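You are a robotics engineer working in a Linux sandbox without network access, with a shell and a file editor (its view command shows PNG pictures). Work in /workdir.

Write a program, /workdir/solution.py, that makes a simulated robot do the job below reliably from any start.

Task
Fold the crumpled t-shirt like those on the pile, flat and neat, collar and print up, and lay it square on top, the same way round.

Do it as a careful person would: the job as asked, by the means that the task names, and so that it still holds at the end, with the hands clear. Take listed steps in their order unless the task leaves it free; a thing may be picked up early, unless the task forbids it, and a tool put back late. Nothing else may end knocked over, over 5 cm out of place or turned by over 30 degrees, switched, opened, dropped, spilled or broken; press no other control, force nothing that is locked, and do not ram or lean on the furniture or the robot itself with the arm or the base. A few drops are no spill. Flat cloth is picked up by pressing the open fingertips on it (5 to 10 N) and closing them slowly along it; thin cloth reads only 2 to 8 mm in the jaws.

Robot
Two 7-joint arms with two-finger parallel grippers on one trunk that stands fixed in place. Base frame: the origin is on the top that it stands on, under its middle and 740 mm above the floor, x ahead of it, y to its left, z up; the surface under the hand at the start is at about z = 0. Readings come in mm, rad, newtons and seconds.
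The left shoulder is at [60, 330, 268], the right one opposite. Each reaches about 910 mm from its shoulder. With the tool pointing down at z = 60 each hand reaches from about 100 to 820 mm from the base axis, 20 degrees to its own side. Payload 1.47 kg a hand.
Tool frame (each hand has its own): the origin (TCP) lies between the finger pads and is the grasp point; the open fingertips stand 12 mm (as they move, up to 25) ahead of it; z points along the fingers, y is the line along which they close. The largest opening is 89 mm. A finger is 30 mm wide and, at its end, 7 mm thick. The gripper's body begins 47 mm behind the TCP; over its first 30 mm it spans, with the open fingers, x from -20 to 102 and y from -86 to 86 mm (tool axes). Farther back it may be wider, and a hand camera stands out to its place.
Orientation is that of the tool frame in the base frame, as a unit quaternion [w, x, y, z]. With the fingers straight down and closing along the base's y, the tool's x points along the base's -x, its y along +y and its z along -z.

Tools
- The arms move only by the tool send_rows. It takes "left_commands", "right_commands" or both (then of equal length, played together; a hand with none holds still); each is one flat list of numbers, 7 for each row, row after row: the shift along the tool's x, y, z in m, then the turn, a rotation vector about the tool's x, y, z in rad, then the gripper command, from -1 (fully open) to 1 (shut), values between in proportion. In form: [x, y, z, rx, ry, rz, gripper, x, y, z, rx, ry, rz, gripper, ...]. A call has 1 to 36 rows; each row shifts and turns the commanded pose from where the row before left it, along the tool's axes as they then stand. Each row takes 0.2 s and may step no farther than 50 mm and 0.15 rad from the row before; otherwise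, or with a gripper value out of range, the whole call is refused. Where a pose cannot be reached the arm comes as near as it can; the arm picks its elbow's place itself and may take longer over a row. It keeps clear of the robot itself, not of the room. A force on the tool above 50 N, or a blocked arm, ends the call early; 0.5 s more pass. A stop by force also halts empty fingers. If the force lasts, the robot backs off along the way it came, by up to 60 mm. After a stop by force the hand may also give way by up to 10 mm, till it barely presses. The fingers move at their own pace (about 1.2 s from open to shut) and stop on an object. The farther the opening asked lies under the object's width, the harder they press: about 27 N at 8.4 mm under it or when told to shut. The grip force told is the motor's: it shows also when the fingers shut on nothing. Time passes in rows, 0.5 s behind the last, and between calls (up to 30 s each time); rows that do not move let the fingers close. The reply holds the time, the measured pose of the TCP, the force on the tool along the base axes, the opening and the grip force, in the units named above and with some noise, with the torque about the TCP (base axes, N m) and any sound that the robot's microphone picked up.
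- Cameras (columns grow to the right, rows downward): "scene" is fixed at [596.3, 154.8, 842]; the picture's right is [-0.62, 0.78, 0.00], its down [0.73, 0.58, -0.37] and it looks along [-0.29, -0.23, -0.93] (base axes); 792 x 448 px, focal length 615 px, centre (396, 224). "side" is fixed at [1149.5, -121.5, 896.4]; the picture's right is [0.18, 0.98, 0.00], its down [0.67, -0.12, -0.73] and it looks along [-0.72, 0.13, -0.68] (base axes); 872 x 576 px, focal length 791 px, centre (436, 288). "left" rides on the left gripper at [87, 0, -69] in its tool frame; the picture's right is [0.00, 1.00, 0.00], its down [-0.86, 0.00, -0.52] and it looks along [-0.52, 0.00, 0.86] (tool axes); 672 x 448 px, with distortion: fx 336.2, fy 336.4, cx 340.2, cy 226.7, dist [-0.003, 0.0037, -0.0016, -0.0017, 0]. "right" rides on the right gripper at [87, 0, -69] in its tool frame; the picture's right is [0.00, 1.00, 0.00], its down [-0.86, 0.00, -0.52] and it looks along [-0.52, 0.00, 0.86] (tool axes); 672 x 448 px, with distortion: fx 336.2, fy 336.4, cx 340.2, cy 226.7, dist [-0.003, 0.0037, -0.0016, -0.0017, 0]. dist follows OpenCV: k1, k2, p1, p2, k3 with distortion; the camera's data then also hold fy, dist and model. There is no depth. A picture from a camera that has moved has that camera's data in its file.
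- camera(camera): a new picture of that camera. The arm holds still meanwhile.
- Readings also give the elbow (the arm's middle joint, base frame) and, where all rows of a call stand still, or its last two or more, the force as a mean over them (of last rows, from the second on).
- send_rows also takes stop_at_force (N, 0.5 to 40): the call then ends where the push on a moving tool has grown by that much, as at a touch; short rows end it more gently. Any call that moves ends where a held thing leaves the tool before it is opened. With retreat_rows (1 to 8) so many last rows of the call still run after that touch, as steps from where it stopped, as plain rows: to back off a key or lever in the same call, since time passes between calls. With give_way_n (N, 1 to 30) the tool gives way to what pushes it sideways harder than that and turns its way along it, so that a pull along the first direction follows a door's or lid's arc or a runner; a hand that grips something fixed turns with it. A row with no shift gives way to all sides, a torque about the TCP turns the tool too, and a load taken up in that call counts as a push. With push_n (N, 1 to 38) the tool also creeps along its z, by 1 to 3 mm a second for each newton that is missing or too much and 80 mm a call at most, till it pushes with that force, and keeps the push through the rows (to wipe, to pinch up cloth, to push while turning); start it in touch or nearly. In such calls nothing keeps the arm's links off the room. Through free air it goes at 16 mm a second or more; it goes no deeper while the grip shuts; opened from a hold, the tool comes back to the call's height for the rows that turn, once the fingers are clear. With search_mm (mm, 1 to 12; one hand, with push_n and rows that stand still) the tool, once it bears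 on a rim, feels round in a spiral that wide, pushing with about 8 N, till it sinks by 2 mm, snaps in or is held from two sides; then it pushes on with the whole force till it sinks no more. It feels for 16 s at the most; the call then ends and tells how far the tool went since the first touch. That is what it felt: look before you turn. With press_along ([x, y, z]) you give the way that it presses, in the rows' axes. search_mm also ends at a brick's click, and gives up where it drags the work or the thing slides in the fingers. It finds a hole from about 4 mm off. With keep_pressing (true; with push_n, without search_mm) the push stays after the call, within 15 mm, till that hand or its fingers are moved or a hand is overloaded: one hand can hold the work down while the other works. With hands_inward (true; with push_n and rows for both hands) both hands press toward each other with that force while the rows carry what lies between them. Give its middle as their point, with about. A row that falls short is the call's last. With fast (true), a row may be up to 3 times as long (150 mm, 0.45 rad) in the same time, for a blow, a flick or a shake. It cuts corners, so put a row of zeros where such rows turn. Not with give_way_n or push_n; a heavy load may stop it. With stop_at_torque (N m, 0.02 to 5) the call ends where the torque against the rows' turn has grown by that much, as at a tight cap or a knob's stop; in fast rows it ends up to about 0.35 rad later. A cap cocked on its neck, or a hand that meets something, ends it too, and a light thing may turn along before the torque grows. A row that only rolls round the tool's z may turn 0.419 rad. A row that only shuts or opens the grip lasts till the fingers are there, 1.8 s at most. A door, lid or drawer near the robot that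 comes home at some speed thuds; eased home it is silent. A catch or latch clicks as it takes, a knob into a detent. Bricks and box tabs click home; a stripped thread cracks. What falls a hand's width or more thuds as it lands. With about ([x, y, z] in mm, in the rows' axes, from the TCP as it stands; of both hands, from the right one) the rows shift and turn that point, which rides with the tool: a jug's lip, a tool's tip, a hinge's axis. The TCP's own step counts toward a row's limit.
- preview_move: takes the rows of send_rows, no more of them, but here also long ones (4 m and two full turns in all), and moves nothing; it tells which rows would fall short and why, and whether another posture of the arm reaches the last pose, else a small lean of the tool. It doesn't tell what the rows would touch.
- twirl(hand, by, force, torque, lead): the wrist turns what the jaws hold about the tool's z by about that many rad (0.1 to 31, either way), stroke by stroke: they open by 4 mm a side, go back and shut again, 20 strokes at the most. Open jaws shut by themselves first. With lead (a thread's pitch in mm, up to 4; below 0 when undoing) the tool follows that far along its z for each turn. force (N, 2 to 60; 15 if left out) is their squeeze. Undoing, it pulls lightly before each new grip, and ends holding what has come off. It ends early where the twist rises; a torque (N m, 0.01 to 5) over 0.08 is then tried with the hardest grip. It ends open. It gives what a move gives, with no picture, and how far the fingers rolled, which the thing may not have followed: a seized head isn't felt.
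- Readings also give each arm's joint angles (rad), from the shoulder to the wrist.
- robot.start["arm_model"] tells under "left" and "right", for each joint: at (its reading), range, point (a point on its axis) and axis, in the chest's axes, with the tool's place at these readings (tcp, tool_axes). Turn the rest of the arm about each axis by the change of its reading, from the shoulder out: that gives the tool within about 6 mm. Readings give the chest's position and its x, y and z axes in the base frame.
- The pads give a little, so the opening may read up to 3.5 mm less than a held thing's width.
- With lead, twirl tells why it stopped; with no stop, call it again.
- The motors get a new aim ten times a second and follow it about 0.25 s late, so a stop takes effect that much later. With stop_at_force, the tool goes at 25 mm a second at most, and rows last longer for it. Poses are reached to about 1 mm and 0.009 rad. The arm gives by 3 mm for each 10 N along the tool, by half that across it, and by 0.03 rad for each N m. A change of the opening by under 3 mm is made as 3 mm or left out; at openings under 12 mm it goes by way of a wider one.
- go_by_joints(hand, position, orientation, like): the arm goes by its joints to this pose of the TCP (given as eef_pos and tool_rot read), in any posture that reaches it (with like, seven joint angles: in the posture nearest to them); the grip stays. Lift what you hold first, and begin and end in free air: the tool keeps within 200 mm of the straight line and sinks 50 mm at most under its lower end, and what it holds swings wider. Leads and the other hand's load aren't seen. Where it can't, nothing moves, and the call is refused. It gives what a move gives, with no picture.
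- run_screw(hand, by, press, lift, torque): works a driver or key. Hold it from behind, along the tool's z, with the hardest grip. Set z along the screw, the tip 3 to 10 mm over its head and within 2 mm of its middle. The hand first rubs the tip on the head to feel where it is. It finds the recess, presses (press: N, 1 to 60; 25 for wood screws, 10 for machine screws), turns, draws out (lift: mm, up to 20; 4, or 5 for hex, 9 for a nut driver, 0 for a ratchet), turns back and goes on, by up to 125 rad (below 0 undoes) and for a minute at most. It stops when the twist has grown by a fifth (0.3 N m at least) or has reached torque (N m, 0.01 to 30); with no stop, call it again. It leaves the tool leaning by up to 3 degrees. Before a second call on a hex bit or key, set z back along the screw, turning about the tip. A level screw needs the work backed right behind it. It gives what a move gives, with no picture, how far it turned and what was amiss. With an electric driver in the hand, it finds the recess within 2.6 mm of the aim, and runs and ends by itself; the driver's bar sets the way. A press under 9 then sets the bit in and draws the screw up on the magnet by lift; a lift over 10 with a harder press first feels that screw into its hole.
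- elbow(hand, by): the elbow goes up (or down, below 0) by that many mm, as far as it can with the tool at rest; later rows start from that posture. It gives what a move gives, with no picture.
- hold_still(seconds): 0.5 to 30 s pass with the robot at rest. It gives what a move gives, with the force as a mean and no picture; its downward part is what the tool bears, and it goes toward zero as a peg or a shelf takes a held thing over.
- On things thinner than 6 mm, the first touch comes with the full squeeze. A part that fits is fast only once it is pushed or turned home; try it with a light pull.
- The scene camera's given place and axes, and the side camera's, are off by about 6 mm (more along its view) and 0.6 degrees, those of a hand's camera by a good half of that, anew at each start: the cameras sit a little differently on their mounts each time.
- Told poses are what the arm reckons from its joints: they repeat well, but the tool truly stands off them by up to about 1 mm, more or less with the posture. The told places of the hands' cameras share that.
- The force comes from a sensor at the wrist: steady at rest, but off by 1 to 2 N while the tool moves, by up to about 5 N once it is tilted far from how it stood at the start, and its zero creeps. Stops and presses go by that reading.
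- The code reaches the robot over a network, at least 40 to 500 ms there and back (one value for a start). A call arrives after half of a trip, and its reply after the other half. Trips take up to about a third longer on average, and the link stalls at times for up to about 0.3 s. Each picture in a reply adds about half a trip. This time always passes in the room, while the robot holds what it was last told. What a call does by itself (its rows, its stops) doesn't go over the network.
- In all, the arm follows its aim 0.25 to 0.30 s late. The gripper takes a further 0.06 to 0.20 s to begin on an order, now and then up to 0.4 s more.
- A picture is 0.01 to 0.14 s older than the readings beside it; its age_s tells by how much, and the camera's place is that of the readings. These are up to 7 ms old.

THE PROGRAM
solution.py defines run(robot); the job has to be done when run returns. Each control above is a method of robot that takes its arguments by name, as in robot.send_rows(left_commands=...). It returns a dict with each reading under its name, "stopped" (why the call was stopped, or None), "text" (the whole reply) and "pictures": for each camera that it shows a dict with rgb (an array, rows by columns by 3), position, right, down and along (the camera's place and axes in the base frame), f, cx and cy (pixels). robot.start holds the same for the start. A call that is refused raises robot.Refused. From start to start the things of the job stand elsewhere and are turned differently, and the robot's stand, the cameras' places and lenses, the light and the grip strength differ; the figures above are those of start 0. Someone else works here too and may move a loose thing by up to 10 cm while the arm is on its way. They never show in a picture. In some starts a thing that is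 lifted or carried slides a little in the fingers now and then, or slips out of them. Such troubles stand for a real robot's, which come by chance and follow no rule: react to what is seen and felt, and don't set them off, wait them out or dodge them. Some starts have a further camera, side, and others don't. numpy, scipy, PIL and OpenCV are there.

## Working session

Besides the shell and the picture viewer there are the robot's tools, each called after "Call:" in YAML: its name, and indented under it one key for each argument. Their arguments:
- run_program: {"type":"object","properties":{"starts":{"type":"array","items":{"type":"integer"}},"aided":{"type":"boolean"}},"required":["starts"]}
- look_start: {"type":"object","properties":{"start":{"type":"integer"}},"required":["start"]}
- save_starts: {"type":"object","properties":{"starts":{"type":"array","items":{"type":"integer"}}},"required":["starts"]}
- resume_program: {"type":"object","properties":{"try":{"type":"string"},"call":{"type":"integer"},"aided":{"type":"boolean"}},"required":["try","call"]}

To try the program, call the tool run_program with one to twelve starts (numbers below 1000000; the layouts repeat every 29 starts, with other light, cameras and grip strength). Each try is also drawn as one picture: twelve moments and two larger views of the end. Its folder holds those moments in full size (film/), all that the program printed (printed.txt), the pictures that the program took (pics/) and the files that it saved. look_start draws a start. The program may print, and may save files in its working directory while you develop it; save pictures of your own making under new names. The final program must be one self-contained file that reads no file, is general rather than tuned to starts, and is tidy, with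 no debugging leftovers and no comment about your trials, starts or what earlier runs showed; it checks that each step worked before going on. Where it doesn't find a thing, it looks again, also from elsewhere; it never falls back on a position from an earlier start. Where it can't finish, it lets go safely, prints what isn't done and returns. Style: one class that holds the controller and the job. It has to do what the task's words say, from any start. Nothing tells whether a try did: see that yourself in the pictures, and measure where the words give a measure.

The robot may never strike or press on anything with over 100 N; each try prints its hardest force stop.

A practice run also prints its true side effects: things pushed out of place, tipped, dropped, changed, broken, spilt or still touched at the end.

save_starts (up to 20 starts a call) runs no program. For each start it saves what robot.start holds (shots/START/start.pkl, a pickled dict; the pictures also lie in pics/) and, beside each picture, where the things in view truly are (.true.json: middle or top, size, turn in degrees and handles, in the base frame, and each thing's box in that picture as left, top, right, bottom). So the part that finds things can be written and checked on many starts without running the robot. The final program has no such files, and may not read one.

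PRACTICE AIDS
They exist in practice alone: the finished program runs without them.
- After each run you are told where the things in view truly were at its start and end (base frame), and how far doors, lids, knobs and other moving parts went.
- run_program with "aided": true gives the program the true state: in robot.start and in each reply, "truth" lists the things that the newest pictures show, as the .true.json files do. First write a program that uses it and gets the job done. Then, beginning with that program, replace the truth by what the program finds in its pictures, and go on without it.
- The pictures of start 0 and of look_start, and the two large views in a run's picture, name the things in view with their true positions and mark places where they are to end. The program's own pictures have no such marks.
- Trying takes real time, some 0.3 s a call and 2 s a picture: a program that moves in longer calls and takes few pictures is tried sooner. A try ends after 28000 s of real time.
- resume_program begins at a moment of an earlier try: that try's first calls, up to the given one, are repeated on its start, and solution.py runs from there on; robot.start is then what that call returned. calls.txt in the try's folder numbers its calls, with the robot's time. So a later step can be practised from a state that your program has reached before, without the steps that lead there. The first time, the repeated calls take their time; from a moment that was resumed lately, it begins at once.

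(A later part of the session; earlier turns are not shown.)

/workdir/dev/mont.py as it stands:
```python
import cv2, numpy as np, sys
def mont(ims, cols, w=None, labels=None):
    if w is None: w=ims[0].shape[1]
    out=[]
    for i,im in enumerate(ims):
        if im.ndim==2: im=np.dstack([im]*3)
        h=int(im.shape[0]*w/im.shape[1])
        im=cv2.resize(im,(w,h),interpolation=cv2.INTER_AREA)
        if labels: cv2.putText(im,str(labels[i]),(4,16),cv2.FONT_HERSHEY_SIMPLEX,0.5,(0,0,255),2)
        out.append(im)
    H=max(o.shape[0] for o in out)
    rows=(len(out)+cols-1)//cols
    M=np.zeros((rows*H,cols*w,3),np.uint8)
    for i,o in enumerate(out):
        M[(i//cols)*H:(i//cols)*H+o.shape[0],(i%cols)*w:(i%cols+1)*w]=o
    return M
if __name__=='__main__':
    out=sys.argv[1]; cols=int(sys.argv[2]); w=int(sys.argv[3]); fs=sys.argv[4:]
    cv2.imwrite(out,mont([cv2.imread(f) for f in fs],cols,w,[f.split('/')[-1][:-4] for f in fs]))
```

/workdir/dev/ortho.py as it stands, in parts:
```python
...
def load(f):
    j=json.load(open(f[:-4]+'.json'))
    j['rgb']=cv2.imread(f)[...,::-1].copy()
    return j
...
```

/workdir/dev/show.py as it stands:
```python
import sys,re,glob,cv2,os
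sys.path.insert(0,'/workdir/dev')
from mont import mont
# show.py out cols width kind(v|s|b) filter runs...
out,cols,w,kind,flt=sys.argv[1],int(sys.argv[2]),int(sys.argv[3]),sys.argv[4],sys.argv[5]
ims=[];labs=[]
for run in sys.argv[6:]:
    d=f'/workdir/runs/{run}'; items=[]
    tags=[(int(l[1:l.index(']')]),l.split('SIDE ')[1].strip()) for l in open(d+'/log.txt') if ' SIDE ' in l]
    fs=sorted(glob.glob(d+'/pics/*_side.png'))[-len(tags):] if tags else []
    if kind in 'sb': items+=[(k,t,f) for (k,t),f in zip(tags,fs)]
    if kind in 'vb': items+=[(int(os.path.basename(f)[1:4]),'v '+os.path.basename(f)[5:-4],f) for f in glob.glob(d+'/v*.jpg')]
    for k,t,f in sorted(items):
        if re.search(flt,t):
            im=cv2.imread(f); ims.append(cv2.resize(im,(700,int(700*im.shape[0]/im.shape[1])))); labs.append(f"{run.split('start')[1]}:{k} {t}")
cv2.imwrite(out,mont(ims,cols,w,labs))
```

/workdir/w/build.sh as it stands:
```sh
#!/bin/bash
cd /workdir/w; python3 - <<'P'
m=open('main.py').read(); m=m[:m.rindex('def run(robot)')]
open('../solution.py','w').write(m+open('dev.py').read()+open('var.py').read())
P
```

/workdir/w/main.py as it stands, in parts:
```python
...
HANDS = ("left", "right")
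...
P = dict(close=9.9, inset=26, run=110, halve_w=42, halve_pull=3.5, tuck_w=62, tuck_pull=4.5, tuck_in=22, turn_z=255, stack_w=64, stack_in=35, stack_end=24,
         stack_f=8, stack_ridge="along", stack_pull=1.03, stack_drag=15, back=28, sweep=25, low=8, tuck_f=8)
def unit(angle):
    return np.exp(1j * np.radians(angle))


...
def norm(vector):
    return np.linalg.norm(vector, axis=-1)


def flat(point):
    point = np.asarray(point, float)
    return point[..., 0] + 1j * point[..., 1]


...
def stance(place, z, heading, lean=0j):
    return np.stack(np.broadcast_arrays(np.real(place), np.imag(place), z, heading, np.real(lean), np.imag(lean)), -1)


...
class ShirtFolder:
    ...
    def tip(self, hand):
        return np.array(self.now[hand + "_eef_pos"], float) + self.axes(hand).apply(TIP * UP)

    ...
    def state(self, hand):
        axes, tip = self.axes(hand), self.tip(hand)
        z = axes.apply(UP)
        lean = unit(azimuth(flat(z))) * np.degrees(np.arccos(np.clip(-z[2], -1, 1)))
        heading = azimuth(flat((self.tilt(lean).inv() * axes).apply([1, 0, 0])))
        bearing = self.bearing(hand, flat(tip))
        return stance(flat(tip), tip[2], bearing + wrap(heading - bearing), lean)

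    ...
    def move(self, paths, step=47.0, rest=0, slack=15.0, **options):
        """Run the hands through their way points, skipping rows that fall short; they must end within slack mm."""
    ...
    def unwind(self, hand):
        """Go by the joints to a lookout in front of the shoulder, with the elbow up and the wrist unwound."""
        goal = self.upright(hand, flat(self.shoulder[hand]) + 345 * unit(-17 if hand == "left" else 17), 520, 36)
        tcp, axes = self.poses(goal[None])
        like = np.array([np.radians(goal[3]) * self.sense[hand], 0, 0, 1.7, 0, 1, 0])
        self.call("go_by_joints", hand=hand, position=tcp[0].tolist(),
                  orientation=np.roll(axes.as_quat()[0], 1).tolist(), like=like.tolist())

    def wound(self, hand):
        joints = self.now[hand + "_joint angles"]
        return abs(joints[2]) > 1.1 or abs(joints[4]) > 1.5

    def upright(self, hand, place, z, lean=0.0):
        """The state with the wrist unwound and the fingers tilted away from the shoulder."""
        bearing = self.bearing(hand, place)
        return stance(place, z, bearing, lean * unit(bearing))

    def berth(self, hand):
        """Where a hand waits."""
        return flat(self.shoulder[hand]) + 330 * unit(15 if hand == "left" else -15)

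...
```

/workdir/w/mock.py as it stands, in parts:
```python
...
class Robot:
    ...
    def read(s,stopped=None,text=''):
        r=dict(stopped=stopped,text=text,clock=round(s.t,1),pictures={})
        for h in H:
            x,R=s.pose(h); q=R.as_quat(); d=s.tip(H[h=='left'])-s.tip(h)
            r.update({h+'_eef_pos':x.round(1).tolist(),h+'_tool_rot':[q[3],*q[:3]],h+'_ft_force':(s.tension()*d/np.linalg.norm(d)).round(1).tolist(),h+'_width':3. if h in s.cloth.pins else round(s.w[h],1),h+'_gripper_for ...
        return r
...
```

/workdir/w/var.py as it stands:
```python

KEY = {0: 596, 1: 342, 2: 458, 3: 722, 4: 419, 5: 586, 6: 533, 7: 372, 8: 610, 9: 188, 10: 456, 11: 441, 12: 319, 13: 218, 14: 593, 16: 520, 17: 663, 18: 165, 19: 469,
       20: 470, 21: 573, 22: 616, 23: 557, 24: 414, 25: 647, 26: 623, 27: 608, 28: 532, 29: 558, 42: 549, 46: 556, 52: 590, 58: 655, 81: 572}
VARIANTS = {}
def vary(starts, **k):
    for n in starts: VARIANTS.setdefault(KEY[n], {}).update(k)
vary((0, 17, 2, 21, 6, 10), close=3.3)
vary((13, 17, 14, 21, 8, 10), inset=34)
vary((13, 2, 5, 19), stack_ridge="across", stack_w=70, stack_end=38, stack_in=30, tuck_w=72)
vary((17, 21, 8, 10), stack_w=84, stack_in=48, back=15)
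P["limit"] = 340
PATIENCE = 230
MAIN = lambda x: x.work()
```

```bash
cd /workdir; ls runs | cut -d_ -f1 | uniq -c | tr '\n' ' '; for r in 011 012; do ls runs | grep ^$r | cut -dt -f3 | tr '\n' ' '; echo; done; ls runs/011_start8 runs/011_start8/pics runs/012_start7/pics | head -50; cat runs/011_start8/pics/004_left.json 2>/dev/null | head -c 700; echo; cat shots/18/pics/000_scene.true.json 2>/dev/null || ls shots/pics | head; python3 - <<'E'
import pickle
s=pickle.load(open('/workdir/shots/18/start.pkl','rb')); print(s.keys())
E
```

```text
      1 003       1 004       4 005       7 006       1 007       1 008      12 010      12 011      12 012       1 013       1 014      12 015 1 12 16 18 19 2 21 24 25 27 8 9 
0 13 14 17 2 21 23 24 25 5 6 7 
runs/011_start8:
calls.txt
film
film.png
log.txt
pics
printed.txt
solution.py
v004_survey.jpg

runs/011_start8/pics:
000_left.json
000_left.png
000_right.json
000_right.png
000_scene.json
000_scene.png
000_side.json
000_side.png
004_left.json
004_left.png
005_right.json
005_right.png

runs/012_start7/pics:
000_left.json
000_left.png
000_right.json
000_right.png
000_scene.json
000_scene.png
000_side.json
000_side.png
004_left.json
004_left.png
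005_right.json
005_right.png
013_right.json
013_right.png
024_left.json
024_left.png
032_side.json
032_side.png
038_left.json
038_left.png
047_side.json
047_side.png
053_right.json
053_right.png
061_side.json
{"position": [404.8, 226.1, 645.3], "right": [-0.2898, -0.9572, -0.0001], "down": [-0.9536, 0.2886, -0.086], "along": [0.0823, -0.0248, -0.9963], "f": 336.2, "cx": 340.2, "cy": 226.7, "fy": 336.4, "dist": [-0.003, 0.0037, -0.0016, -0.0017, 0], "model": "radial", "age_s": 0.024}
{"time_s": 0.0, "things": [{"name": "blue work t-shirt", "centre": [178.0, -164.0, 37.0], "corners": [[78.0, -46.0, 2.0], [35.0, -224.0, 1.0], [279.0, -283.0, 11.0], [233.0, -85.0, 57.0]], "top_z": 108.0, "own_corners": [[207.0, -267.0, 2.0], [144.0, -166.0, 2.0], [54.0, -242.0, 1.0], [229.0, -219.0, 1.0]], "lies_open": 0.14, "neck": [89.0, -46.0, 2.0], "box": [338, 195, 488, 403]}, {"name": "folded blue t-shirt", "centre": [638.0, -212.0, 29.0], "size": [286.0, 372.0, 20.0], "yaw": 9.0, "tilt": 0, "foot_top_z": [20.0, 39.0], "box": [580, 399, 721, 448]}, {"name": "folded blue t-shirt", "centre": [636.0, -207.0, 9.0], "size": [286.0, 372.0, 20.0], "yaw": 7.0, "tilt": 0, "foot_top_z": [-4.0, 22.0]}]}dict_keys(['stopped', 'text', 'clock', 'left_eef_pos', 'left_tool_rot', 'left_ft_force', 'left_moment', 'left_width', 'left_gripper_force', 'left_joint angles', 'left_elbow', 'right_eef_pos', 'right_tool_rot', 'right_ft_force', 'right_moment', 'right_width', 'right_gripper_force', 'right_joint angles', 'right_elbow', 'chest position', 'chest axes', 'pictures', 'arm_model'])
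```

```bash
cd /workdir; python3 dev/show.py /tmp/a.png 4 480 b 'lay_out hang|halve|v tuck' 015_start13 015_start14 015_start23; for n in 0 13 14 23; do echo "== $n"; grep -E "PRINTS|SQUARED|PINCH|STRETCH|=====|PLAN" runs/015_start$n/log.txt | awk '/halve/{f=1} /stack/{f=0} f' | cut -d' ' -f1,4- | cut -c1-170 | grep -v "=====" | head -9; done
```

```text
== 0
[46]    PRINTS []
[46]    PRINTS [[(520, -105), '14.0deg']]
[46]    PLAN [0.0, [(408, -102), '22.0deg']]
[46] PINCH {'l': (337, 72), 'r': (441, -343)} [104.0, {'l': (220, 59), 'r': (385, -349)}] {'opening': 42}
[50]    STRETCH 478.8
[58]    PRINTS [[(538, 424), '-177.7deg']]
[58]    PRINTS [[(405, -105), '22.3deg']]
[58]    SQUARED [[(405, -105), '22.2deg'], -119.9]
[58]    PLAN [1.1, [(384, -48), '-138.0deg']]
== 13
[76]    PRINTS []
[76]    PRINTS [[(500, -63), '23.5deg']]
[76]    PLAN [0.0, [(408, -96), '22.0deg']]
[76] PINCH {'l': (317, 56), 'r': (446, -323)} [108.7, {'l': (220, 65), 'r': (385, -343)}] {'opening': 42}
[80]    STRETCH 495.1
[88]    PRINTS []
[88]    PRINTS [[(415, -89), '29.1deg']]
[88]    SQUARED [[(415, -89), '17.3deg'], -111.0]
[88]    PLAN [1.0, [(384, -48), '-138.0deg']]
== 14
[58]    PRINTS [[(689, 276), '134.0deg']]
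[58]    PRINTS [[(483, -84), '17.9deg']]
[58]    PLAN [1.1, [(360, -48), '12.0deg']]
[58] PINCH {'l': (302, 46), 'r': (412, -316)} [106.9, {'l': (203, 143), 'r': (294, -287)}] {'opening': 42}
[62]    STRETCH 458.6
[70]    PRINTS [[(687, 276), '134.1deg']]
[70]    PRINTS [[(372, -30), '11.7deg']]
[70]    SQUARED [[(372, -30), '9.9deg'], -138.8]
[70]    PLAN [1.3, [(360, -42), '-134.0deg']]
== 23
[58]    PRINTS []
[58]    PRINTS [[(520, -82), '13.4deg']]
[58]    PLAN [0.1, [(408, -96), '22.0deg']]
[58] PINCH {'l': (344, 70), 'r': (439, -321)} [103.7, {'l': (220, 65), 'r': (385, -343)}] {'opening': 42}
[62]    STRETCH 467.2
[70]    PRINTS [[(521, 400), '169.2deg']]
[70]    PRINTS [[(405, -94), '24.2deg']]
[70]    SQUARED [[(405, -94), '21.5deg'], -115.9]
[70]    PLAN [1.1, [(384, -48), '-138.0deg']]
```

View /tmp/a.png

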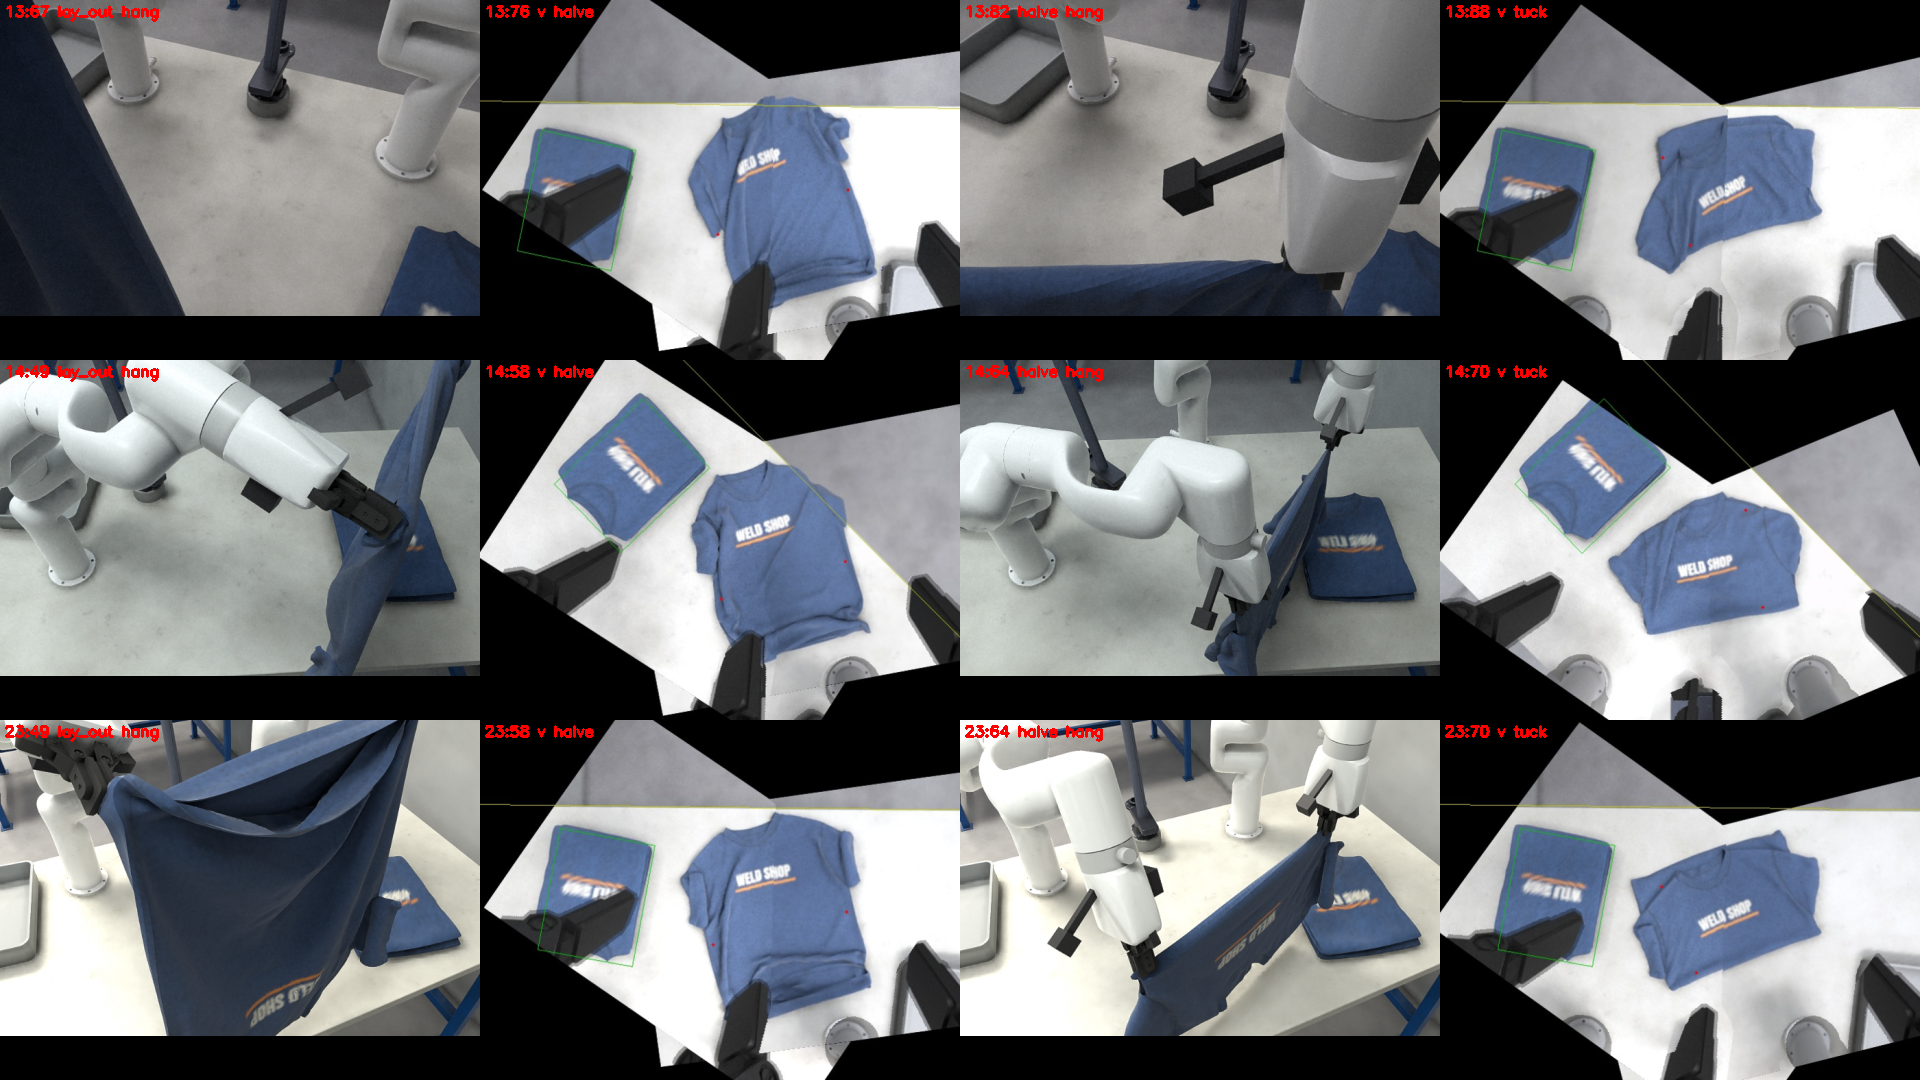

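```bash
cd /workdir/w; cp main.py main_v2.py; cp var.py var_v2.py; python3 - <<'E'
s=open('var.py').read()
s=s[:s.index('vary((0, 17')]+'''
P["snaps"] = False
def MAIN(x):
    for h in HANDS: x.unwind(h)
    def tr(tag, paths, **k):
        t0, c0 = x.now["clock"], x.calls
        try: x.move(paths, slack=500, **k); e = ""
        except RuntimeError as err: e = str(err)[:80]
        print(tag, "calls", x.calls - c0, "dt %.1f" % (x.now["clock"] - t0), e, *[f"|{h[0]} miss {norm(x.tip(h) - paths[h][-1][:3]):.0f} r={abs(flat(x.tip(h) - x.shoulder[h])):.0f} {np.round(x.state(h)[2:]).astype(int).tolist()} q={np.round(x.now[h+'_joint angles'],1).tolist()}" for h in paths])
    def both(xx, yc, z, lean=0, span=640):
        return {h: [stance(xx + 1j * (yc + s * span / 2), z, 0, lean + 0j)] for h, s in zip(HANDS, (1, -1))}
    mode = P.get("mode")
    if mode in ("near0", "near1", "near2"):
        lean = {"near0": 0, "near1": -15, "near2": 12}[mode]
        for yc in (0, 90):
            for xx in (240, 200, 170):
                tr("home", both(420, 0, 560))
                tr(f"in x={xx} yc={yc}", both(xx, yc, 570, lean))
                tr("   down", both(xx + 200, yc, 340))
                for h in HANDS:
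                    if x.wound(h): print("wound", h); x.unwind(h)
        for z in (300, 200, 120):
            for r in (230, 200, 175):
                tr("home", both(380, 0, z)); tr(f"low r={r} z={z}", both(60 + r, 0, z, lean, 660))
    else:
        z = {"far0": 390, "far1": 360}[mode]
        x.move({"left": [x.upright("left", x.berth("left") + 200j, 470, 31)]})
        base = flat(x.shoulder["right"])
        x.reachable = lambda h, s: np.array(s, float, ndmin=2)
        for head in (-140, 40):
          for lean in (62, 72, 82):
            b = 25
            tr("home", {"right": [stance(base + 700 * unit(b), z, b + head * 0.999 - 40 + 25 * 0, 55 * unit(b))]})
            for r in (860, 890, 905, 920, 935):
                tr(f"far head={head} lean={lean} r={r}", {"right": [stance(base + r * unit(b), z, b + head - 40, lean * unit(b))]})
vary((0,), mode="near0"); vary((13,), mode="near1"); vary((17,), mode="near2"); vary((23,), mode="far0"); vary((25,), mode="far1")
'''
s=s.replace("for head in (-140, 40):","for head in (40, 90):")
open('var.py','w').write(s)
E
./build.sh
```

```text
(no output)
```

Call:
run_program:
  starts: [0,13,17,23,25]
  aided: true

```text
start 0: the program ran to its end; ended at 86 s after 38 calls; force stops 0; side effects: none; picture: runs/016_start0/film.png
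truly, at the start (base frame, mm): blue work t-shirt middle [550.0, 38.0, 37.0], its own corners (two of the hem, then the upper outer ends) [[642.0, 92.0, 2.0], [561.0, 6.0, 2.0], [657.0, -63.0, 1.0], [590.0, 100.0, 1.0]], the middle of its top edge [458.0, -79.0, 2.0], 14% lying open; folded blue t-shirt middle [494.0, 420.0, 29.0], turned 92.0 degrees
truly, at the end (base frame, mm): blue work t-shirt middle [550.0, 38.0, 37.0], its own corners (two of the hem, then the upper outer ends) [[642.0, 92.0, 2.0], [561.0, 6.0, 2.0], [657.0, -63.0, 1.0], [590.0, 100.0, 1.0]], the middle of its top edge [458.0, -79.0, 2.0], 14% lying open; folded blue t-shirt middle [494.0, 420.0, 29.0], turned 92.0 degrees; folded blue t-shirt middle [488.0, 427.0, 9.0], turned 89.0 degrees; laundry basket middle [130.0, -600.0, 35.0], turned 174.0 degrees
.3] |r miss 0 r=200 [300, 0, 0, 0] q=[0.1, -1.0, -0.1, 2.5, -0.1, 1.6, 0.1]
home calls 1 dt 2.3  |l miss 1 r=319 [301, 0, 0, 0] q=[0.5, -0.6, -0.3, 2.3, -0.2, 1.4, 0.2] |r miss 2 r=319 [300, 0, 0, 0] q=[0.1, -0.6, -0.1, 2.3, -0.1, 1.4, 0.1]
low r=175 z=300 calls 1 dt 2.5  |l miss 1 r=176 [300, 0, 0, 0] q=[0.4, -1.1, -0.2, 2.5, -0.2, 1.7, 0.3] |r miss 2 r=176 [301, 0, 0, 0] q=[0.1, -1.1, -0.1, 2.5, -0.1, 1.7, 0.1]
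home calls 1 dt 1.7  |l miss 1 r=320 [200, 0, 0, 0] q=[0.5, -0.6, -0.4, 2.5, -0.2, 1.2, 0.3] |r miss 1 r=320 [199, 0, 0, 0] q=[0.2, -0.5, -0.1, 2.5, -0.1, 1.1, 0.1]
low r=230 z=200 calls 1 dt 1.2  |l miss 1 r=231 [200, 0, 1, 0] q=[0.4, -1.0, -0.3, 2.7, -0.3, 1.3, 0.3] |r miss 1 r=230 [200, 0, 0, 0] q=[0.1, -0.9, -0.1, 2.8, -0.1, 1.3, 0.1]
home calls 1 dt 2.1  |l miss 2 r=319 [199, 0, 0, 0] q=[0.5, -0.6, -0.4, 2.5, -0.2, 1.2, 0.2] |r miss 1 r=320 [199, 0, 0, 0] q=[0.2, -0.5, -0.1, 2.5, -0.1, 1.1, 0.1]
low r=200 z=200 calls 1 dt 1.5  |l miss 1 r=200 [200, 0, -6, 0] q=[0.4, -1.0, -0.3, 2.7, -0.2, 1.5, 0.3] |r miss 2 r=200 [201, 0, -6, 0] q=[0.1, -0.9, -0.1, 2.7, -0.1, 1.4, 0.1]
home calls 1 dt 2.4  |l miss 1 r=320 [199, 0, 0, 0] q=[0.5, -0.6, -0.4, 2.5, -0.2, 1.2, 0.3] |r miss 1 r=320 [199, 0, 0, 0] q=[0.2, -0.5, -0.1, 2.5, -0.1, 1.1, 0.1]
low r=175 z=200 calls 1 dt 2.5  |l miss 0 r=175 [200, 0, -11, 0] q=[0.4, -1.0, -0.3, 2.7, -0.2, 1.6, 0.3] |r miss 1 r=174 [200, 0, -11, 0] q=[0.1, -0.9, -0.1, 2.7, -0.1, 1.5, 0.1]
home calls 1 dt 1.9  |l miss 1 r=321 [120, 0, 0, 0] q=[0.5, -0.4, -0.5, 2.7, -0.3, 0.9, 0.2] |r miss 1 r=320 [119, 0, 0, 0] q=[0.2, -0.4, -0.1, 2.7, -0.1, 0.9, 0.1]
low r=230 z=120 calls 1 dt 2.4  |l miss 1 r=230 [120, 0, -2, 0] q=[0.4, -0.8, -0.4, 2.9, -0.3, 1.1, 0.3] |r miss 1 r=230 [120, 0, -2, 0] q=[0.1, -0.8, -0.1, 2.9, -0.1, 1.0, 0.1]
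home calls 1 dt 2.0  |l miss 2 r=319 [120, 0, 0, 0] q=[0.5, -0.5, -0.5, 2.7, -0.3, 0.9, 0.2] |r miss 1 r=319 [120, 0, 0, 0] q=[0.2, -0.4, -0.1, 2.7, -0.1, 0.9, 0.1]
low r=200 z=120 calls 1 dt 2.5  |l miss 1 r=201 [121, 0, -8, 0] q=[0.4, -0.8, -0.4, 2.9, -0.3, 1.2, 0.3] |r miss 2 r=201 [120, 0, -8, 0] q=[0.1, -0.8, -0.1, 2.9, -0.1, 1.2, 0.1]
home calls 1 dt 2.3  |l miss 2 r=319 [119, 0, 0, 0] q=[0.5, -0.4, -0.5, 2.7, -0.3, 0.9, 0.2] |r miss 1 r=320 [119, 0, 0, 0] q=[0.2, -0.4, -0.1, 2.7, -0.1, 0.8, 0.1]
low r=175 z=120 calls 1 dt 2.0  |l miss 0 r=175 [120, 0, -12, 0] q=[0.4, -0.9, -0.4, 2.9, -0.3, 1.3, 0.3] |r miss 1 r=175 [120, 0, -12, 0] q=[0.1, -0.8, -0.1, 2.9, -0.1, 1.3, 0.1]
clock 86.3 stage  None

start 13: the program ran to its end; ended at 74 s after 38 calls; force stops 0; side effects: none; picture: runs/016_start13/film.png
truly, at the start (base frame, mm): blue work t-shirt middle [485.0, 84.0, 37.0], its own corners (two of the hem, then the upper outer ends) [[562.0, 159.0, 2.0], [503.0, 56.0, 2.0], [613.0, 13.0, 1.0], [509.0, 155.0, 1.0]], the middle of its top edge [424.0, -51.0, 2.0], 14% lying open; folded blue t-shirt middle [416.0, 470.0, 29.0], turned 78.0 degrees; folded blue t-shirt middle [414.0, 477.0, 9.0], turned 76.0 degrees
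truly, at the end (base frame, mm): blue work t-shirt middle [485.0, 84.0, 37.0], its own corners (two of the hem, then the upper outer ends) [[562.0, 159.0, 2.0], [503.0, 56.0, 2.0], [613.0, 13.0, 1.0], [509.0, 155.0, 1.0]], the middle of its top edge [424.0, -51.0, 2.0], 14% lying open; folded blue t-shirt middle [416.0, 470.0, 29.0], turned 78.0 degrees; folded blue t-shirt middle [414.0, 477.0, 9.0], turned 76.0 degrees; laundry basket middle [80.0, -550.0, 35.0], turned 174.0 degrees
, 0, -15, 0] q=[0.1, -0.7, -0.1, 2.3, -0.0, 1.8, 0.1]
home calls 1 dt 1.5  |l miss 1 r=321 [300, 0, 0, 0] q=[0.4, -0.6, -0.2, 2.3, -0.1, 1.4, 0.2] |r miss 0 r=320 [300, 0, 0, 0] q=[0.2, -0.5, -0.1, 2.3, -0.0, 1.4, 0.1]
low r=175 z=300 calls 1 dt 1.4  |l miss 1 r=175 [299, 0, -14, 0] q=[0.3, -0.8, -0.2, 2.4, -0.1, 1.8, 0.2] |r miss 1 r=175 [299, 0, -14, 0] q=[0.1, -0.8, -0.1, 2.4, -0.0, 1.8, 0.1]
home calls 1 dt 1.5  |l miss 2 r=319 [199, 0, -1, 0] q=[0.3, -0.5, -0.3, 2.5, -0.2, 1.1, 0.2] |r miss 1 r=320 [199, 0, -1, 0] q=[0.1, -0.5, -0.1, 2.5, -0.0, 1.1, 0.1]
low r=230 z=200 calls 1 dt 1.2  |l miss 1 r=231 [199, 0, -14, 0] q=[0.3, -0.6, -0.3, 2.6, -0.1, 1.4, 0.2] |r miss 1 r=230 [200, 0, -14, 0] q=[0.1, -0.6, -0.1, 2.6, -0.0, 1.4, 0.1]
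home calls 1 dt 1.3  |l miss 0 r=320 [200, 0, -1, 0] q=[0.4, -0.5, -0.3, 2.5, -0.2, 1.1, 0.2] |r miss 1 r=321 [200, 0, -1, 0] q=[0.1, -0.5, -0.1, 2.5, -0.0, 1.1, 0.1]
low r=200 z=200 calls 1 dt 1.5  |l miss 1 r=200 [199, 0, -14, 0] q=[0.3, -0.8, -0.3, 2.6, -0.1, 1.5, 0.2] |r miss 2 r=200 [198, 0, -14, 0] q=[0.1, -0.7, -0.1, 2.6, -0.1, 1.5, 0.1]
home calls 1 dt 1.4  |l miss 1 r=321 [200, 0, 0, 0] q=[0.4, -0.5, -0.3, 2.5, -0.2, 1.1, 0.2] |r miss 1 r=320 [200, 0, 0, 0] q=[0.2, -0.5, -0.1, 2.5, -0.1, 1.1, 0.1]
low r=175 z=200 calls 1 dt 1.5  |l miss 1 r=175 [199, 0, -14, 0] q=[0.3, -0.9, -0.2, 2.7, -0.1, 1.5, 0.2] |r miss 1 r=176 [200, 0, -15, 0] q=[0.1, -0.8, -0.1, 2.7, -0.1, 1.5, 0.1]
home calls 1 dt 1.6  |l miss 1 r=319 [119, 0, -1, 0] q=[0.3, -0.4, -0.3, 2.7, -0.2, 0.9, 0.2] |r miss 2 r=319 [119, 0, -1, 0] q=[0.1, -0.4, -0.1, 2.7, -0.1, 0.9, 0.1]
low r=230 z=120 calls 1 dt 1.2  |l miss 1 r=230 [119, 0, -15, 0] q=[0.3, -0.5, -0.3, 2.7, -0.2, 1.2, 0.1] |r miss 1 r=230 [119, 0, -14, 0] q=[0.1, -0.5, -0.1, 2.7, -0.1, 1.2, 0.1]
home calls 1 dt 1.2  |l miss 0 r=320 [120, 0, -1, 0] q=[0.4, -0.4, -0.3, 2.7, -0.2, 0.9, 0.2] |r miss 0 r=320 [120, 0, -1, 0] q=[0.1, -0.4, -0.1, 2.7, -0.1, 0.9, 0.1]
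low r=200 z=120 calls 1 dt 1.4  |l miss 1 r=201 [119, 0, -14, 0] q=[0.3, -0.7, -0.3, 2.8, -0.2, 1.2, 0.2] |r miss 2 r=200 [118, 0, -14, 0] q=[0.1, -0.6, -0.1, 2.8, -0.1, 1.2, 0.1]
home calls 1 dt 1.6  |l miss 1 r=320 [119, 0, 0, 0] q=[0.4, -0.4, -0.3, 2.7, -0.2, 0.9, 0.2] |r miss 1 r=320 [120, 0, 0, 0] q=[0.1, -0.4, -0.1, 2.7, -0.1, 0.9, 0.1]
low r=175 z=120 calls 1 dt 1.4  |l miss 1 r=175 [119, 0, -14, 0] q=[0.3, -0.8, -0.3, 2.9, -0.2, 1.3, 0.2] |r miss 1 r=175 [119, 0, -15, 0] q=[0.1, -0.8, -0.1, 2.9, -0.1, 1.3, 0.1]
clock 74.2 stage  None

start 17: the program ran to its end; ended at 79 s after 38 calls; force stops 0; side effects: none; picture: runs/016_start17/film.png
truly, at the start (base frame, mm): blue work t-shirt middle [554.0, 35.0, 37.0], its own corners (two of the hem, then the upper outer ends) [[628.0, 112.0, 2.0], [573.0, 6.0, 2.0], [684.0, -33.0, 1.0], [575.0, 106.0, 1.0]], the middle of its top edge [497.0, -103.0, 2.0], 14% lying open; folded blue t-shirt middle [497.0, 332.0, 29.0], turned 97.0 degrees; folded blue t-shirt middle [492.0, 332.0, 9.0], turned 94.0 degrees
truly, at the end (base frame, mm): blue work t-shirt middle [554.0, 35.0, 37.0], its own corners (two of the hem, then the upper outer ends) [[628.0, 112.0, 2.0], [573.0, 6.0, 2.0], [684.0, -33.0, 1.0], [575.0, 106.0, 1.0]], the middle of its top edge [497.0, -103.0, 2.0], 14% lying open; folded blue t-shirt middle [497.0, 332.0, 29.0], turned 97.0 degrees; folded blue t-shirt middle [492.0, 332.0, 9.0], turned 94.0 degrees; laundry basket middle [130.0, -600.0, 35.0], turned 174.0 degrees
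miss 1 r=200 [300, 0, 12, 0] q=[0.1, -1.2, -0.1, 2.6, -0.1, 1.5, 0.1]
home calls 1 dt 1.4  |l miss 2 r=321 [299, 0, 0, 0] q=[0.7, -0.6, -0.5, 2.3, -0.3, 1.5, 0.3] |r miss 1 r=321 [300, 0, 0, 0] q=[0.2, -0.5, -0.1, 2.3, -0.1, 1.4, 0.1]
low r=175 z=300 calls 1 dt 1.4  |l miss 1 r=175 [301, 0, 12, 0] q=[0.5, -1.4, -0.2, 2.6, -0.3, 1.7, 0.4] |r miss 0 r=175 [300, 0, 12, 0] q=[0.2, -1.3, -0.1, 2.6, -0.1, 1.6, 0.1]
home calls 1 dt 1.7  |l miss 1 r=320 [200, 0, 0, 0] q=[0.7, -0.6, -0.6, 2.5, -0.3, 1.2, 0.3] |r miss 1 r=319 [200, 0, 0, 0] q=[0.2, -0.5, -0.1, 2.5, -0.1, 1.1, 0.1]
low r=230 z=200 calls 1 dt 2.1  |l miss 1 r=231 [200, 0, 0, 0] q=[0.5, -1.0, -0.4, 2.7, -0.4, 1.4, 0.4] |r miss 2 r=231 [199, 0, 0, 0] q=[0.1, -0.9, -0.1, 2.7, -0.1, 1.3, 0.1]
home calls 1 dt 1.9  |l miss 1 r=321 [199, 0, 0, 0] q=[0.7, -0.6, -0.6, 2.5, -0.3, 1.2, 0.3] |r miss 1 r=319 [200, 0, 0, 0] q=[0.2, -0.5, -0.1, 2.5, -0.1, 1.1, 0.1]
low r=200 z=200 calls 1 dt 2.2  |l miss 1 r=200 [201, 0, -6, 0] q=[0.5, -1.0, -0.4, 2.7, -0.3, 1.5, 0.4] |r miss 1 r=200 [201, 0, -6, 0] q=[0.2, -0.9, -0.1, 2.7, -0.1, 1.4, 0.1]
home calls 1 dt 1.5  |l miss 1 r=320 [199, 0, 0, 0] q=[0.7, -0.6, -0.5, 2.5, -0.3, 1.2, 0.3] |r miss 1 r=320 [199, 0, 0, 0] q=[0.2, -0.5, -0.1, 2.5, -0.1, 1.1, 0.1]
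low r=175 z=200 calls 1 dt 1.4  |l miss 1 r=176 [200, 0, -11, 0] q=[0.5, -1.0, -0.4, 2.7, -0.3, 1.6, 0.4] |r miss 1 r=175 [199, 0, -10, 0] q=[0.2, -0.9, -0.1, 2.7, -0.1, 1.5, 0.1]
home calls 1 dt 1.5  |l miss 1 r=320 [120, 0, -1, 0] q=[0.7, -0.5, -0.7, 2.7, -0.4, 0.9, 0.3] |r miss 2 r=319 [118, 0, -1, 0] q=[0.2, -0.4, -0.2, 2.7, -0.1, 0.9, 0.1]
low r=230 z=120 calls 1 dt 1.4  |l miss 1 r=230 [119, 0, -1, 0] q=[0.5, -0.9, -0.5, 2.9, -0.4, 1.1, 0.4] |r miss 1 r=231 [120, 0, -1, 0] q=[0.1, -0.8, -0.1, 2.9, -0.1, 1.0, 0.1]
home calls 1 dt 1.4  |l miss 1 r=321 [119, 0, 0, 0] q=[0.7, -0.5, -0.6, 2.7, -0.4, 0.9, 0.3] |r miss 1 r=320 [120, 0, 0, 0] q=[0.2, -0.4, -0.2, 2.7, -0.1, 0.9, 0.1]
low r=200 z=120 calls 1 dt 1.5  |l miss 1 r=200 [120, 0, -7, 0] q=[0.5, -0.9, -0.5, 2.9, -0.4, 1.2, 0.4] |r miss 1 r=200 [120, 0, -7, 0] q=[0.1, -0.8, -0.2, 2.9, -0.1, 1.2, 0.1]
home calls 1 dt 1.2  |l miss 2 r=321 [119, 0, -1, 0] q=[0.7, -0.5, -0.6, 2.7, -0.4, 0.9, 0.3] |r miss 1 r=320 [119, 0, -1, 0] q=[0.2, -0.4, -0.2, 2.7, -0.1, 0.9, 0.1]
low r=175 z=120 calls 1 dt 1.5  |l miss 1 r=174 [119, 0, -11, 0] q=[0.5, -0.9, -0.5, 2.9, -0.4, 1.3, 0.4] |r miss 1 r=176 [119, 0, -11, 0] q=[0.1, -0.8, -0.1, 2.9, -0.1, 1.2, 0.1]
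clock 78.9 stage  None

start 23: the program ran to its end; ended at 66 s after 39 calls; force stops 0; side effects: none; picture: runs/016_start23/film.png
truly, at the start (base frame, mm): blue work t-shirt middle [535.0, -49.0, 37.0], its own corners (two of the hem, then the upper outer ends) [[628.0, 4.0, 2.0], [546.0, -82.0, 2.0], [642.0, -150.0, 1.0], [575.0, 13.0, 1.0]], the middle of its top edge [443.0, -166.0, 2.0], 14% lying open; folded blue t-shirt middle [482.0, 412.0, 29.0], turned 79.0 degrees; folded blue t-shirt middle [479.0, 420.0, 9.0], turned 77.0 degrees
truly, at the end (base frame, mm): blue work t-shirt middle [535.0, -49.0, 37.0], its own corners (two of the hem, then the upper outer ends) [[628.0, 4.0, 2.0], [546.0, -82.0, 2.0], [642.0, -150.0, 1.0], [575.0, 13.0, 1.0]], the middle of its top edge [443.0, -166.0, 2.0], 14% lying open
calls 1 dt 0.8  |r miss 2 r=890 [392, 25, 74, 35] q=[0.4, 0.9, -0.0, 1.0, -0.0, -0.2, 0.0]
far head=40 lean=82 r=905 calls 1 dt 1.6  |r miss 3 r=906 [387, 25, 75, 35] q=[0.4, 1.0, -0.0, 0.9, -0.0, -0.2, 0.0]
far head=40 lean=82 r=920 calls 1 dt 1.0  |r miss 1 r=919 [390, 25, 74, 34] q=[0.4, 1.2, 0.0, 0.6, -0.0, -0.0, 0.0]
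far head=40 lean=82 r=935 calls 1 dt 1.0  |r miss 13 r=922 [390, 25, 74, 35] q=[0.4, 1.3, 0.0, 0.4, -0.0, 0.1, 0.0]
home calls 1 dt 2.8  |r miss 1 r=700 [389, 75, 50, 23] q=[0.1, 0.1, 0.4, 1.9, -0.2, 0.2, -0.8]
far head=90 lean=62 r=860 calls 1 dt 1.6  |r miss 1 r=860 [390, 75, 56, 26] q=[0.3, 0.7, 0.2, 1.1, -0.4, 0.3, -0.7]
far head=90 lean=62 r=890 calls 1 dt 1.8  |r miss 1 r=890 [389, 75, 56, 26] q=[0.3, 1.0, 0.3, 0.7, -0.3, 0.4, -0.7]
far head=90 lean=62 r=905 calls 1 dt 0.9  |r miss 8 r=897 [391, 75, 56, 26] q=[0.4, 1.1, 0.3, 0.5, -0.3, 0.5, -0.8]
far head=90 lean=62 r=920 calls 1 dt 1.6  |r miss 23 r=897 [391, 75, 56, 26] q=[0.4, 1.1, 0.3, 0.4, -0.3, 0.6, -0.8]
far head=90 lean=62 r=935 calls 1 dt 1.0  |r miss 38 r=897 [390, 75, 56, 26] q=[0.4, 1.1, 0.3, 0.3, -0.3, 0.6, -0.8]
home calls 1 dt 2.1  |r miss 1 r=700 [390, 75, 50, 23] q=[-0.0, 0.1, 0.5, 1.9, -0.2, 0.2, -0.7]
far head=90 lean=72 r=860 calls 1 dt 1.4  |r miss 2 r=859 [391, 75, 65, 30] q=[0.3, 0.7, 0.1, 1.2, -0.5, -0.0, -0.4]
far head=90 lean=72 r=890 calls 1 dt 1.6  |r miss 1 r=890 [390, 75, 65, 30] q=[0.3, 0.9, 0.2, 0.9, -0.5, 0.1, -0.5]
far head=90 lean=72 r=905 calls 1 dt 1.0  |r miss 1 r=905 [391, 75, 66, 31] q=[0.3, 1.0, 0.2, 0.7, -0.5, 0.2, -0.6]
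far head=90 lean=72 r=920 calls 1 dt 1.1  |r miss 5 r=916 [389, 75, 65, 30] q=[0.4, 1.2, 0.3, 0.4, -0.4, 0.3, -0.7]
far head=90 lean=72 r=935 calls 1 dt 1.1  |r miss 19 r=916 [389, 75, 65, 30] q=[0.4, 1.2, 0.2, 0.4, -0.3, 0.3, -0.8]
home calls 1 dt 2.8  |r miss 1 r=700 [389, 75, 50, 23] q=[0.0, 0.1, 0.4, 1.9, -0.2, 0.2, -0.7]
far head=90 lean=82 r=860 calls 1 dt 1.4  |r miss 2 r=861 [392, 75, 74, 35] q=[0.5, 0.8, -0.3, 1.2, -0.4, -0.3, -0.3]
far head=90 lean=82 r=890 calls 1 dt 1.7  |r miss 3 r=889 [387, 75, 74, 34] q=[0.4, 0.9, -0.2, 1.0, -0.4, -0.2, -0.3]
far head=90 lean=82 r=905 calls 1 dt 1.1  |r miss 1 r=905 [390, 75, 75, 35] q=[0.4, 1.0, -0.0, 0.8, -0.5, -0.2, -0.4]
far head=90 lean=82 r=920 calls 1 dt 1.0  |r miss 2 r=920 [389, 75, 74, 34] q=[0.4, 1.2, 0.2, 0.5, -0.4, 0.0, -0.6]
far head=90 lean=82 r=935 calls 1 dt 1.0  |r miss 14 r=921 [391, 75, 74, 35] q=[0.4, 1.3, 0.2, 0.4, -0.4, 0.1, -0.7]
clock 66.0 stage  None

start 25: the program ran to its end; ended at 71 s after 39 calls; force stops 0; side effects: none; picture: runs/016_start25/film.png
truly, at the start (base frame, mm): blue work t-shirt middle [546.0, -119.0, 37.0], its own corners (two of the hem, then the upper outer ends) [[650.0, -96.0, 2.0], [546.0, -153.0, 2.0], [617.0, -247.0, 1.0], [603.0, -71.0, 1.0]], the middle of its top edge [423.0, -201.0, 2.0], 14% lying open; folded blue t-shirt middle [497.0, 311.0, 29.0], turned 83.0 degrees; folded blue t-shirt middle [493.0, 323.0, 9.0], turned 81.0 degrees
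truly, at the end (base frame, mm): blue work t-shirt middle [546.0, -119.0, 37.0], its own corners (two of the hem, then the upper outer ends) [[650.0, -96.0, 2.0], [546.0, -153.0, 2.0], [617.0, -247.0, 1.0], [603.0, -71.0, 1.0]], the middle of its top edge [423.0, -201.0, 2.0], 14% lying open
 calls 1 dt 1.3  |r miss 1 r=890 [360, 25, 74, 35] q=[0.4, 0.9, 0.0, 1.1, 0.0, -0.3, -0.0]
far head=40 lean=82 r=905 calls 1 dt 1.2  |r miss 1 r=905 [361, 25, 74, 35] q=[0.4, 1.0, 0.0, 0.9, -0.0, -0.2, -0.0]
far head=40 lean=82 r=920 calls 1 dt 1.4  |r miss 1 r=920 [359, 25, 74, 34] q=[0.4, 1.2, -0.0, 0.7, 0.0, -0.1, 0.0]
far head=40 lean=82 r=935 calls 1 dt 1.9  |r miss 10 r=925 [359, 25, 74, 34] q=[0.4, 1.3, -0.0, 0.4, 0.0, 0.0, 0.0]
home calls 1 dt 2.8  |r miss 1 r=699 [359, 75, 50, 24] q=[0.0, 0.2, 0.4, 1.9, -0.3, 0.1, -0.7]
far head=90 lean=62 r=860 calls 1 dt 1.7  |r miss 0 r=860 [360, 75, 56, 26] q=[0.3, 0.8, 0.3, 1.1, -0.4, 0.2, -0.6]
far head=90 lean=62 r=890 calls 1 dt 1.3  |r miss 2 r=890 [358, 75, 57, 26] q=[0.3, 0.9, 0.3, 0.8, -0.4, 0.3, -0.7]
far head=90 lean=62 r=905 calls 1 dt 1.2  |r miss 1 r=905 [360, 75, 56, 26] q=[0.4, 1.2, 0.3, 0.4, -0.4, 0.5, -0.8]
far head=90 lean=62 r=920 calls 1 dt 1.2  |r miss 15 r=905 [361, 75, 56, 26] q=[0.4, 1.1, 0.3, 0.4, -0.4, 0.5, -0.8]
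far head=90 lean=62 r=935 calls 1 dt 1.2  |r miss 30 r=905 [360, 75, 56, 26] q=[0.4, 1.2, 0.3, 0.4, -0.3, 0.5, -0.8]
home calls 1 dt 2.3  |r miss 1 r=699 [360, 75, 50, 24] q=[-0.0, 0.2, 0.4, 1.9, -0.3, 0.1, -0.7]
far head=90 lean=72 r=860 calls 1 dt 1.7  |r miss 2 r=861 [361, 75, 65, 30] q=[0.4, 0.8, 0.0, 1.2, -0.5, -0.1, -0.4]
far head=90 lean=72 r=890 calls 1 dt 1.1  |r miss 2 r=889 [362, 75, 65, 31] q=[0.3, 0.9, 0.1, 1.0, -0.5, 0.0, -0.5]
far head=90 lean=72 r=905 calls 1 dt 1.2  |r miss 3 r=905 [357, 75, 65, 31] q=[0.3, 1.0, 0.2, 0.8, -0.5, 0.1, -0.5]
far head=90 lean=72 r=920 calls 1 dt 1.1  |r miss 2 r=920 [362, 75, 66, 30] q=[0.4, 1.2, 0.3, 0.5, -0.5, 0.2, -0.7]
far head=90 lean=72 r=935 calls 1 dt 1.1  |r miss 15 r=920 [360, 75, 66, 30] q=[0.4, 1.2, 0.3, 0.5, -0.5, 0.2, -0.7]
home calls 1 dt 2.2  |r miss 1 r=701 [361, 75, 50, 24] q=[-0.2, 0.2, 0.7, 1.9, -0.5, 0.1, -0.5]
far head=90 lean=82 r=860 calls 1 dt 1.8  |r miss 2 r=860 [358, 74, 74, 34] q=[0.7, 0.9, -0.6, 1.2, -0.5, -0.4, 0.0]
far head=90 lean=82 r=890 calls 1 dt 1.3  |r miss 2 r=889 [361, 75, 74, 35] q=[0.5, 1.0, -0.4, 1.0, -0.6, -0.3, 0.1]
far head=90 lean=82 r=905 calls 1 dt 1.2  |r miss 2 r=906 [362, 75, 75, 34] q=[0.4, 1.1, -0.2, 0.8, -0.7, -0.2, -0.0]
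far head=90 lean=82 r=920 calls 1 dt 1.2  |r miss 3 r=920 [357, 75, 74, 35] q=[0.3, 1.2, 0.2, 0.5, -0.7, -0.0, -0.3]
far head=90 lean=82 r=935 calls 1 dt 1.1  |r miss 12 r=923 [360, 75, 75, 35] q=[0.4, 1.3, 0.3, 0.4, -0.6, 0.0, -0.5]
clock 70.8 stage  None
```

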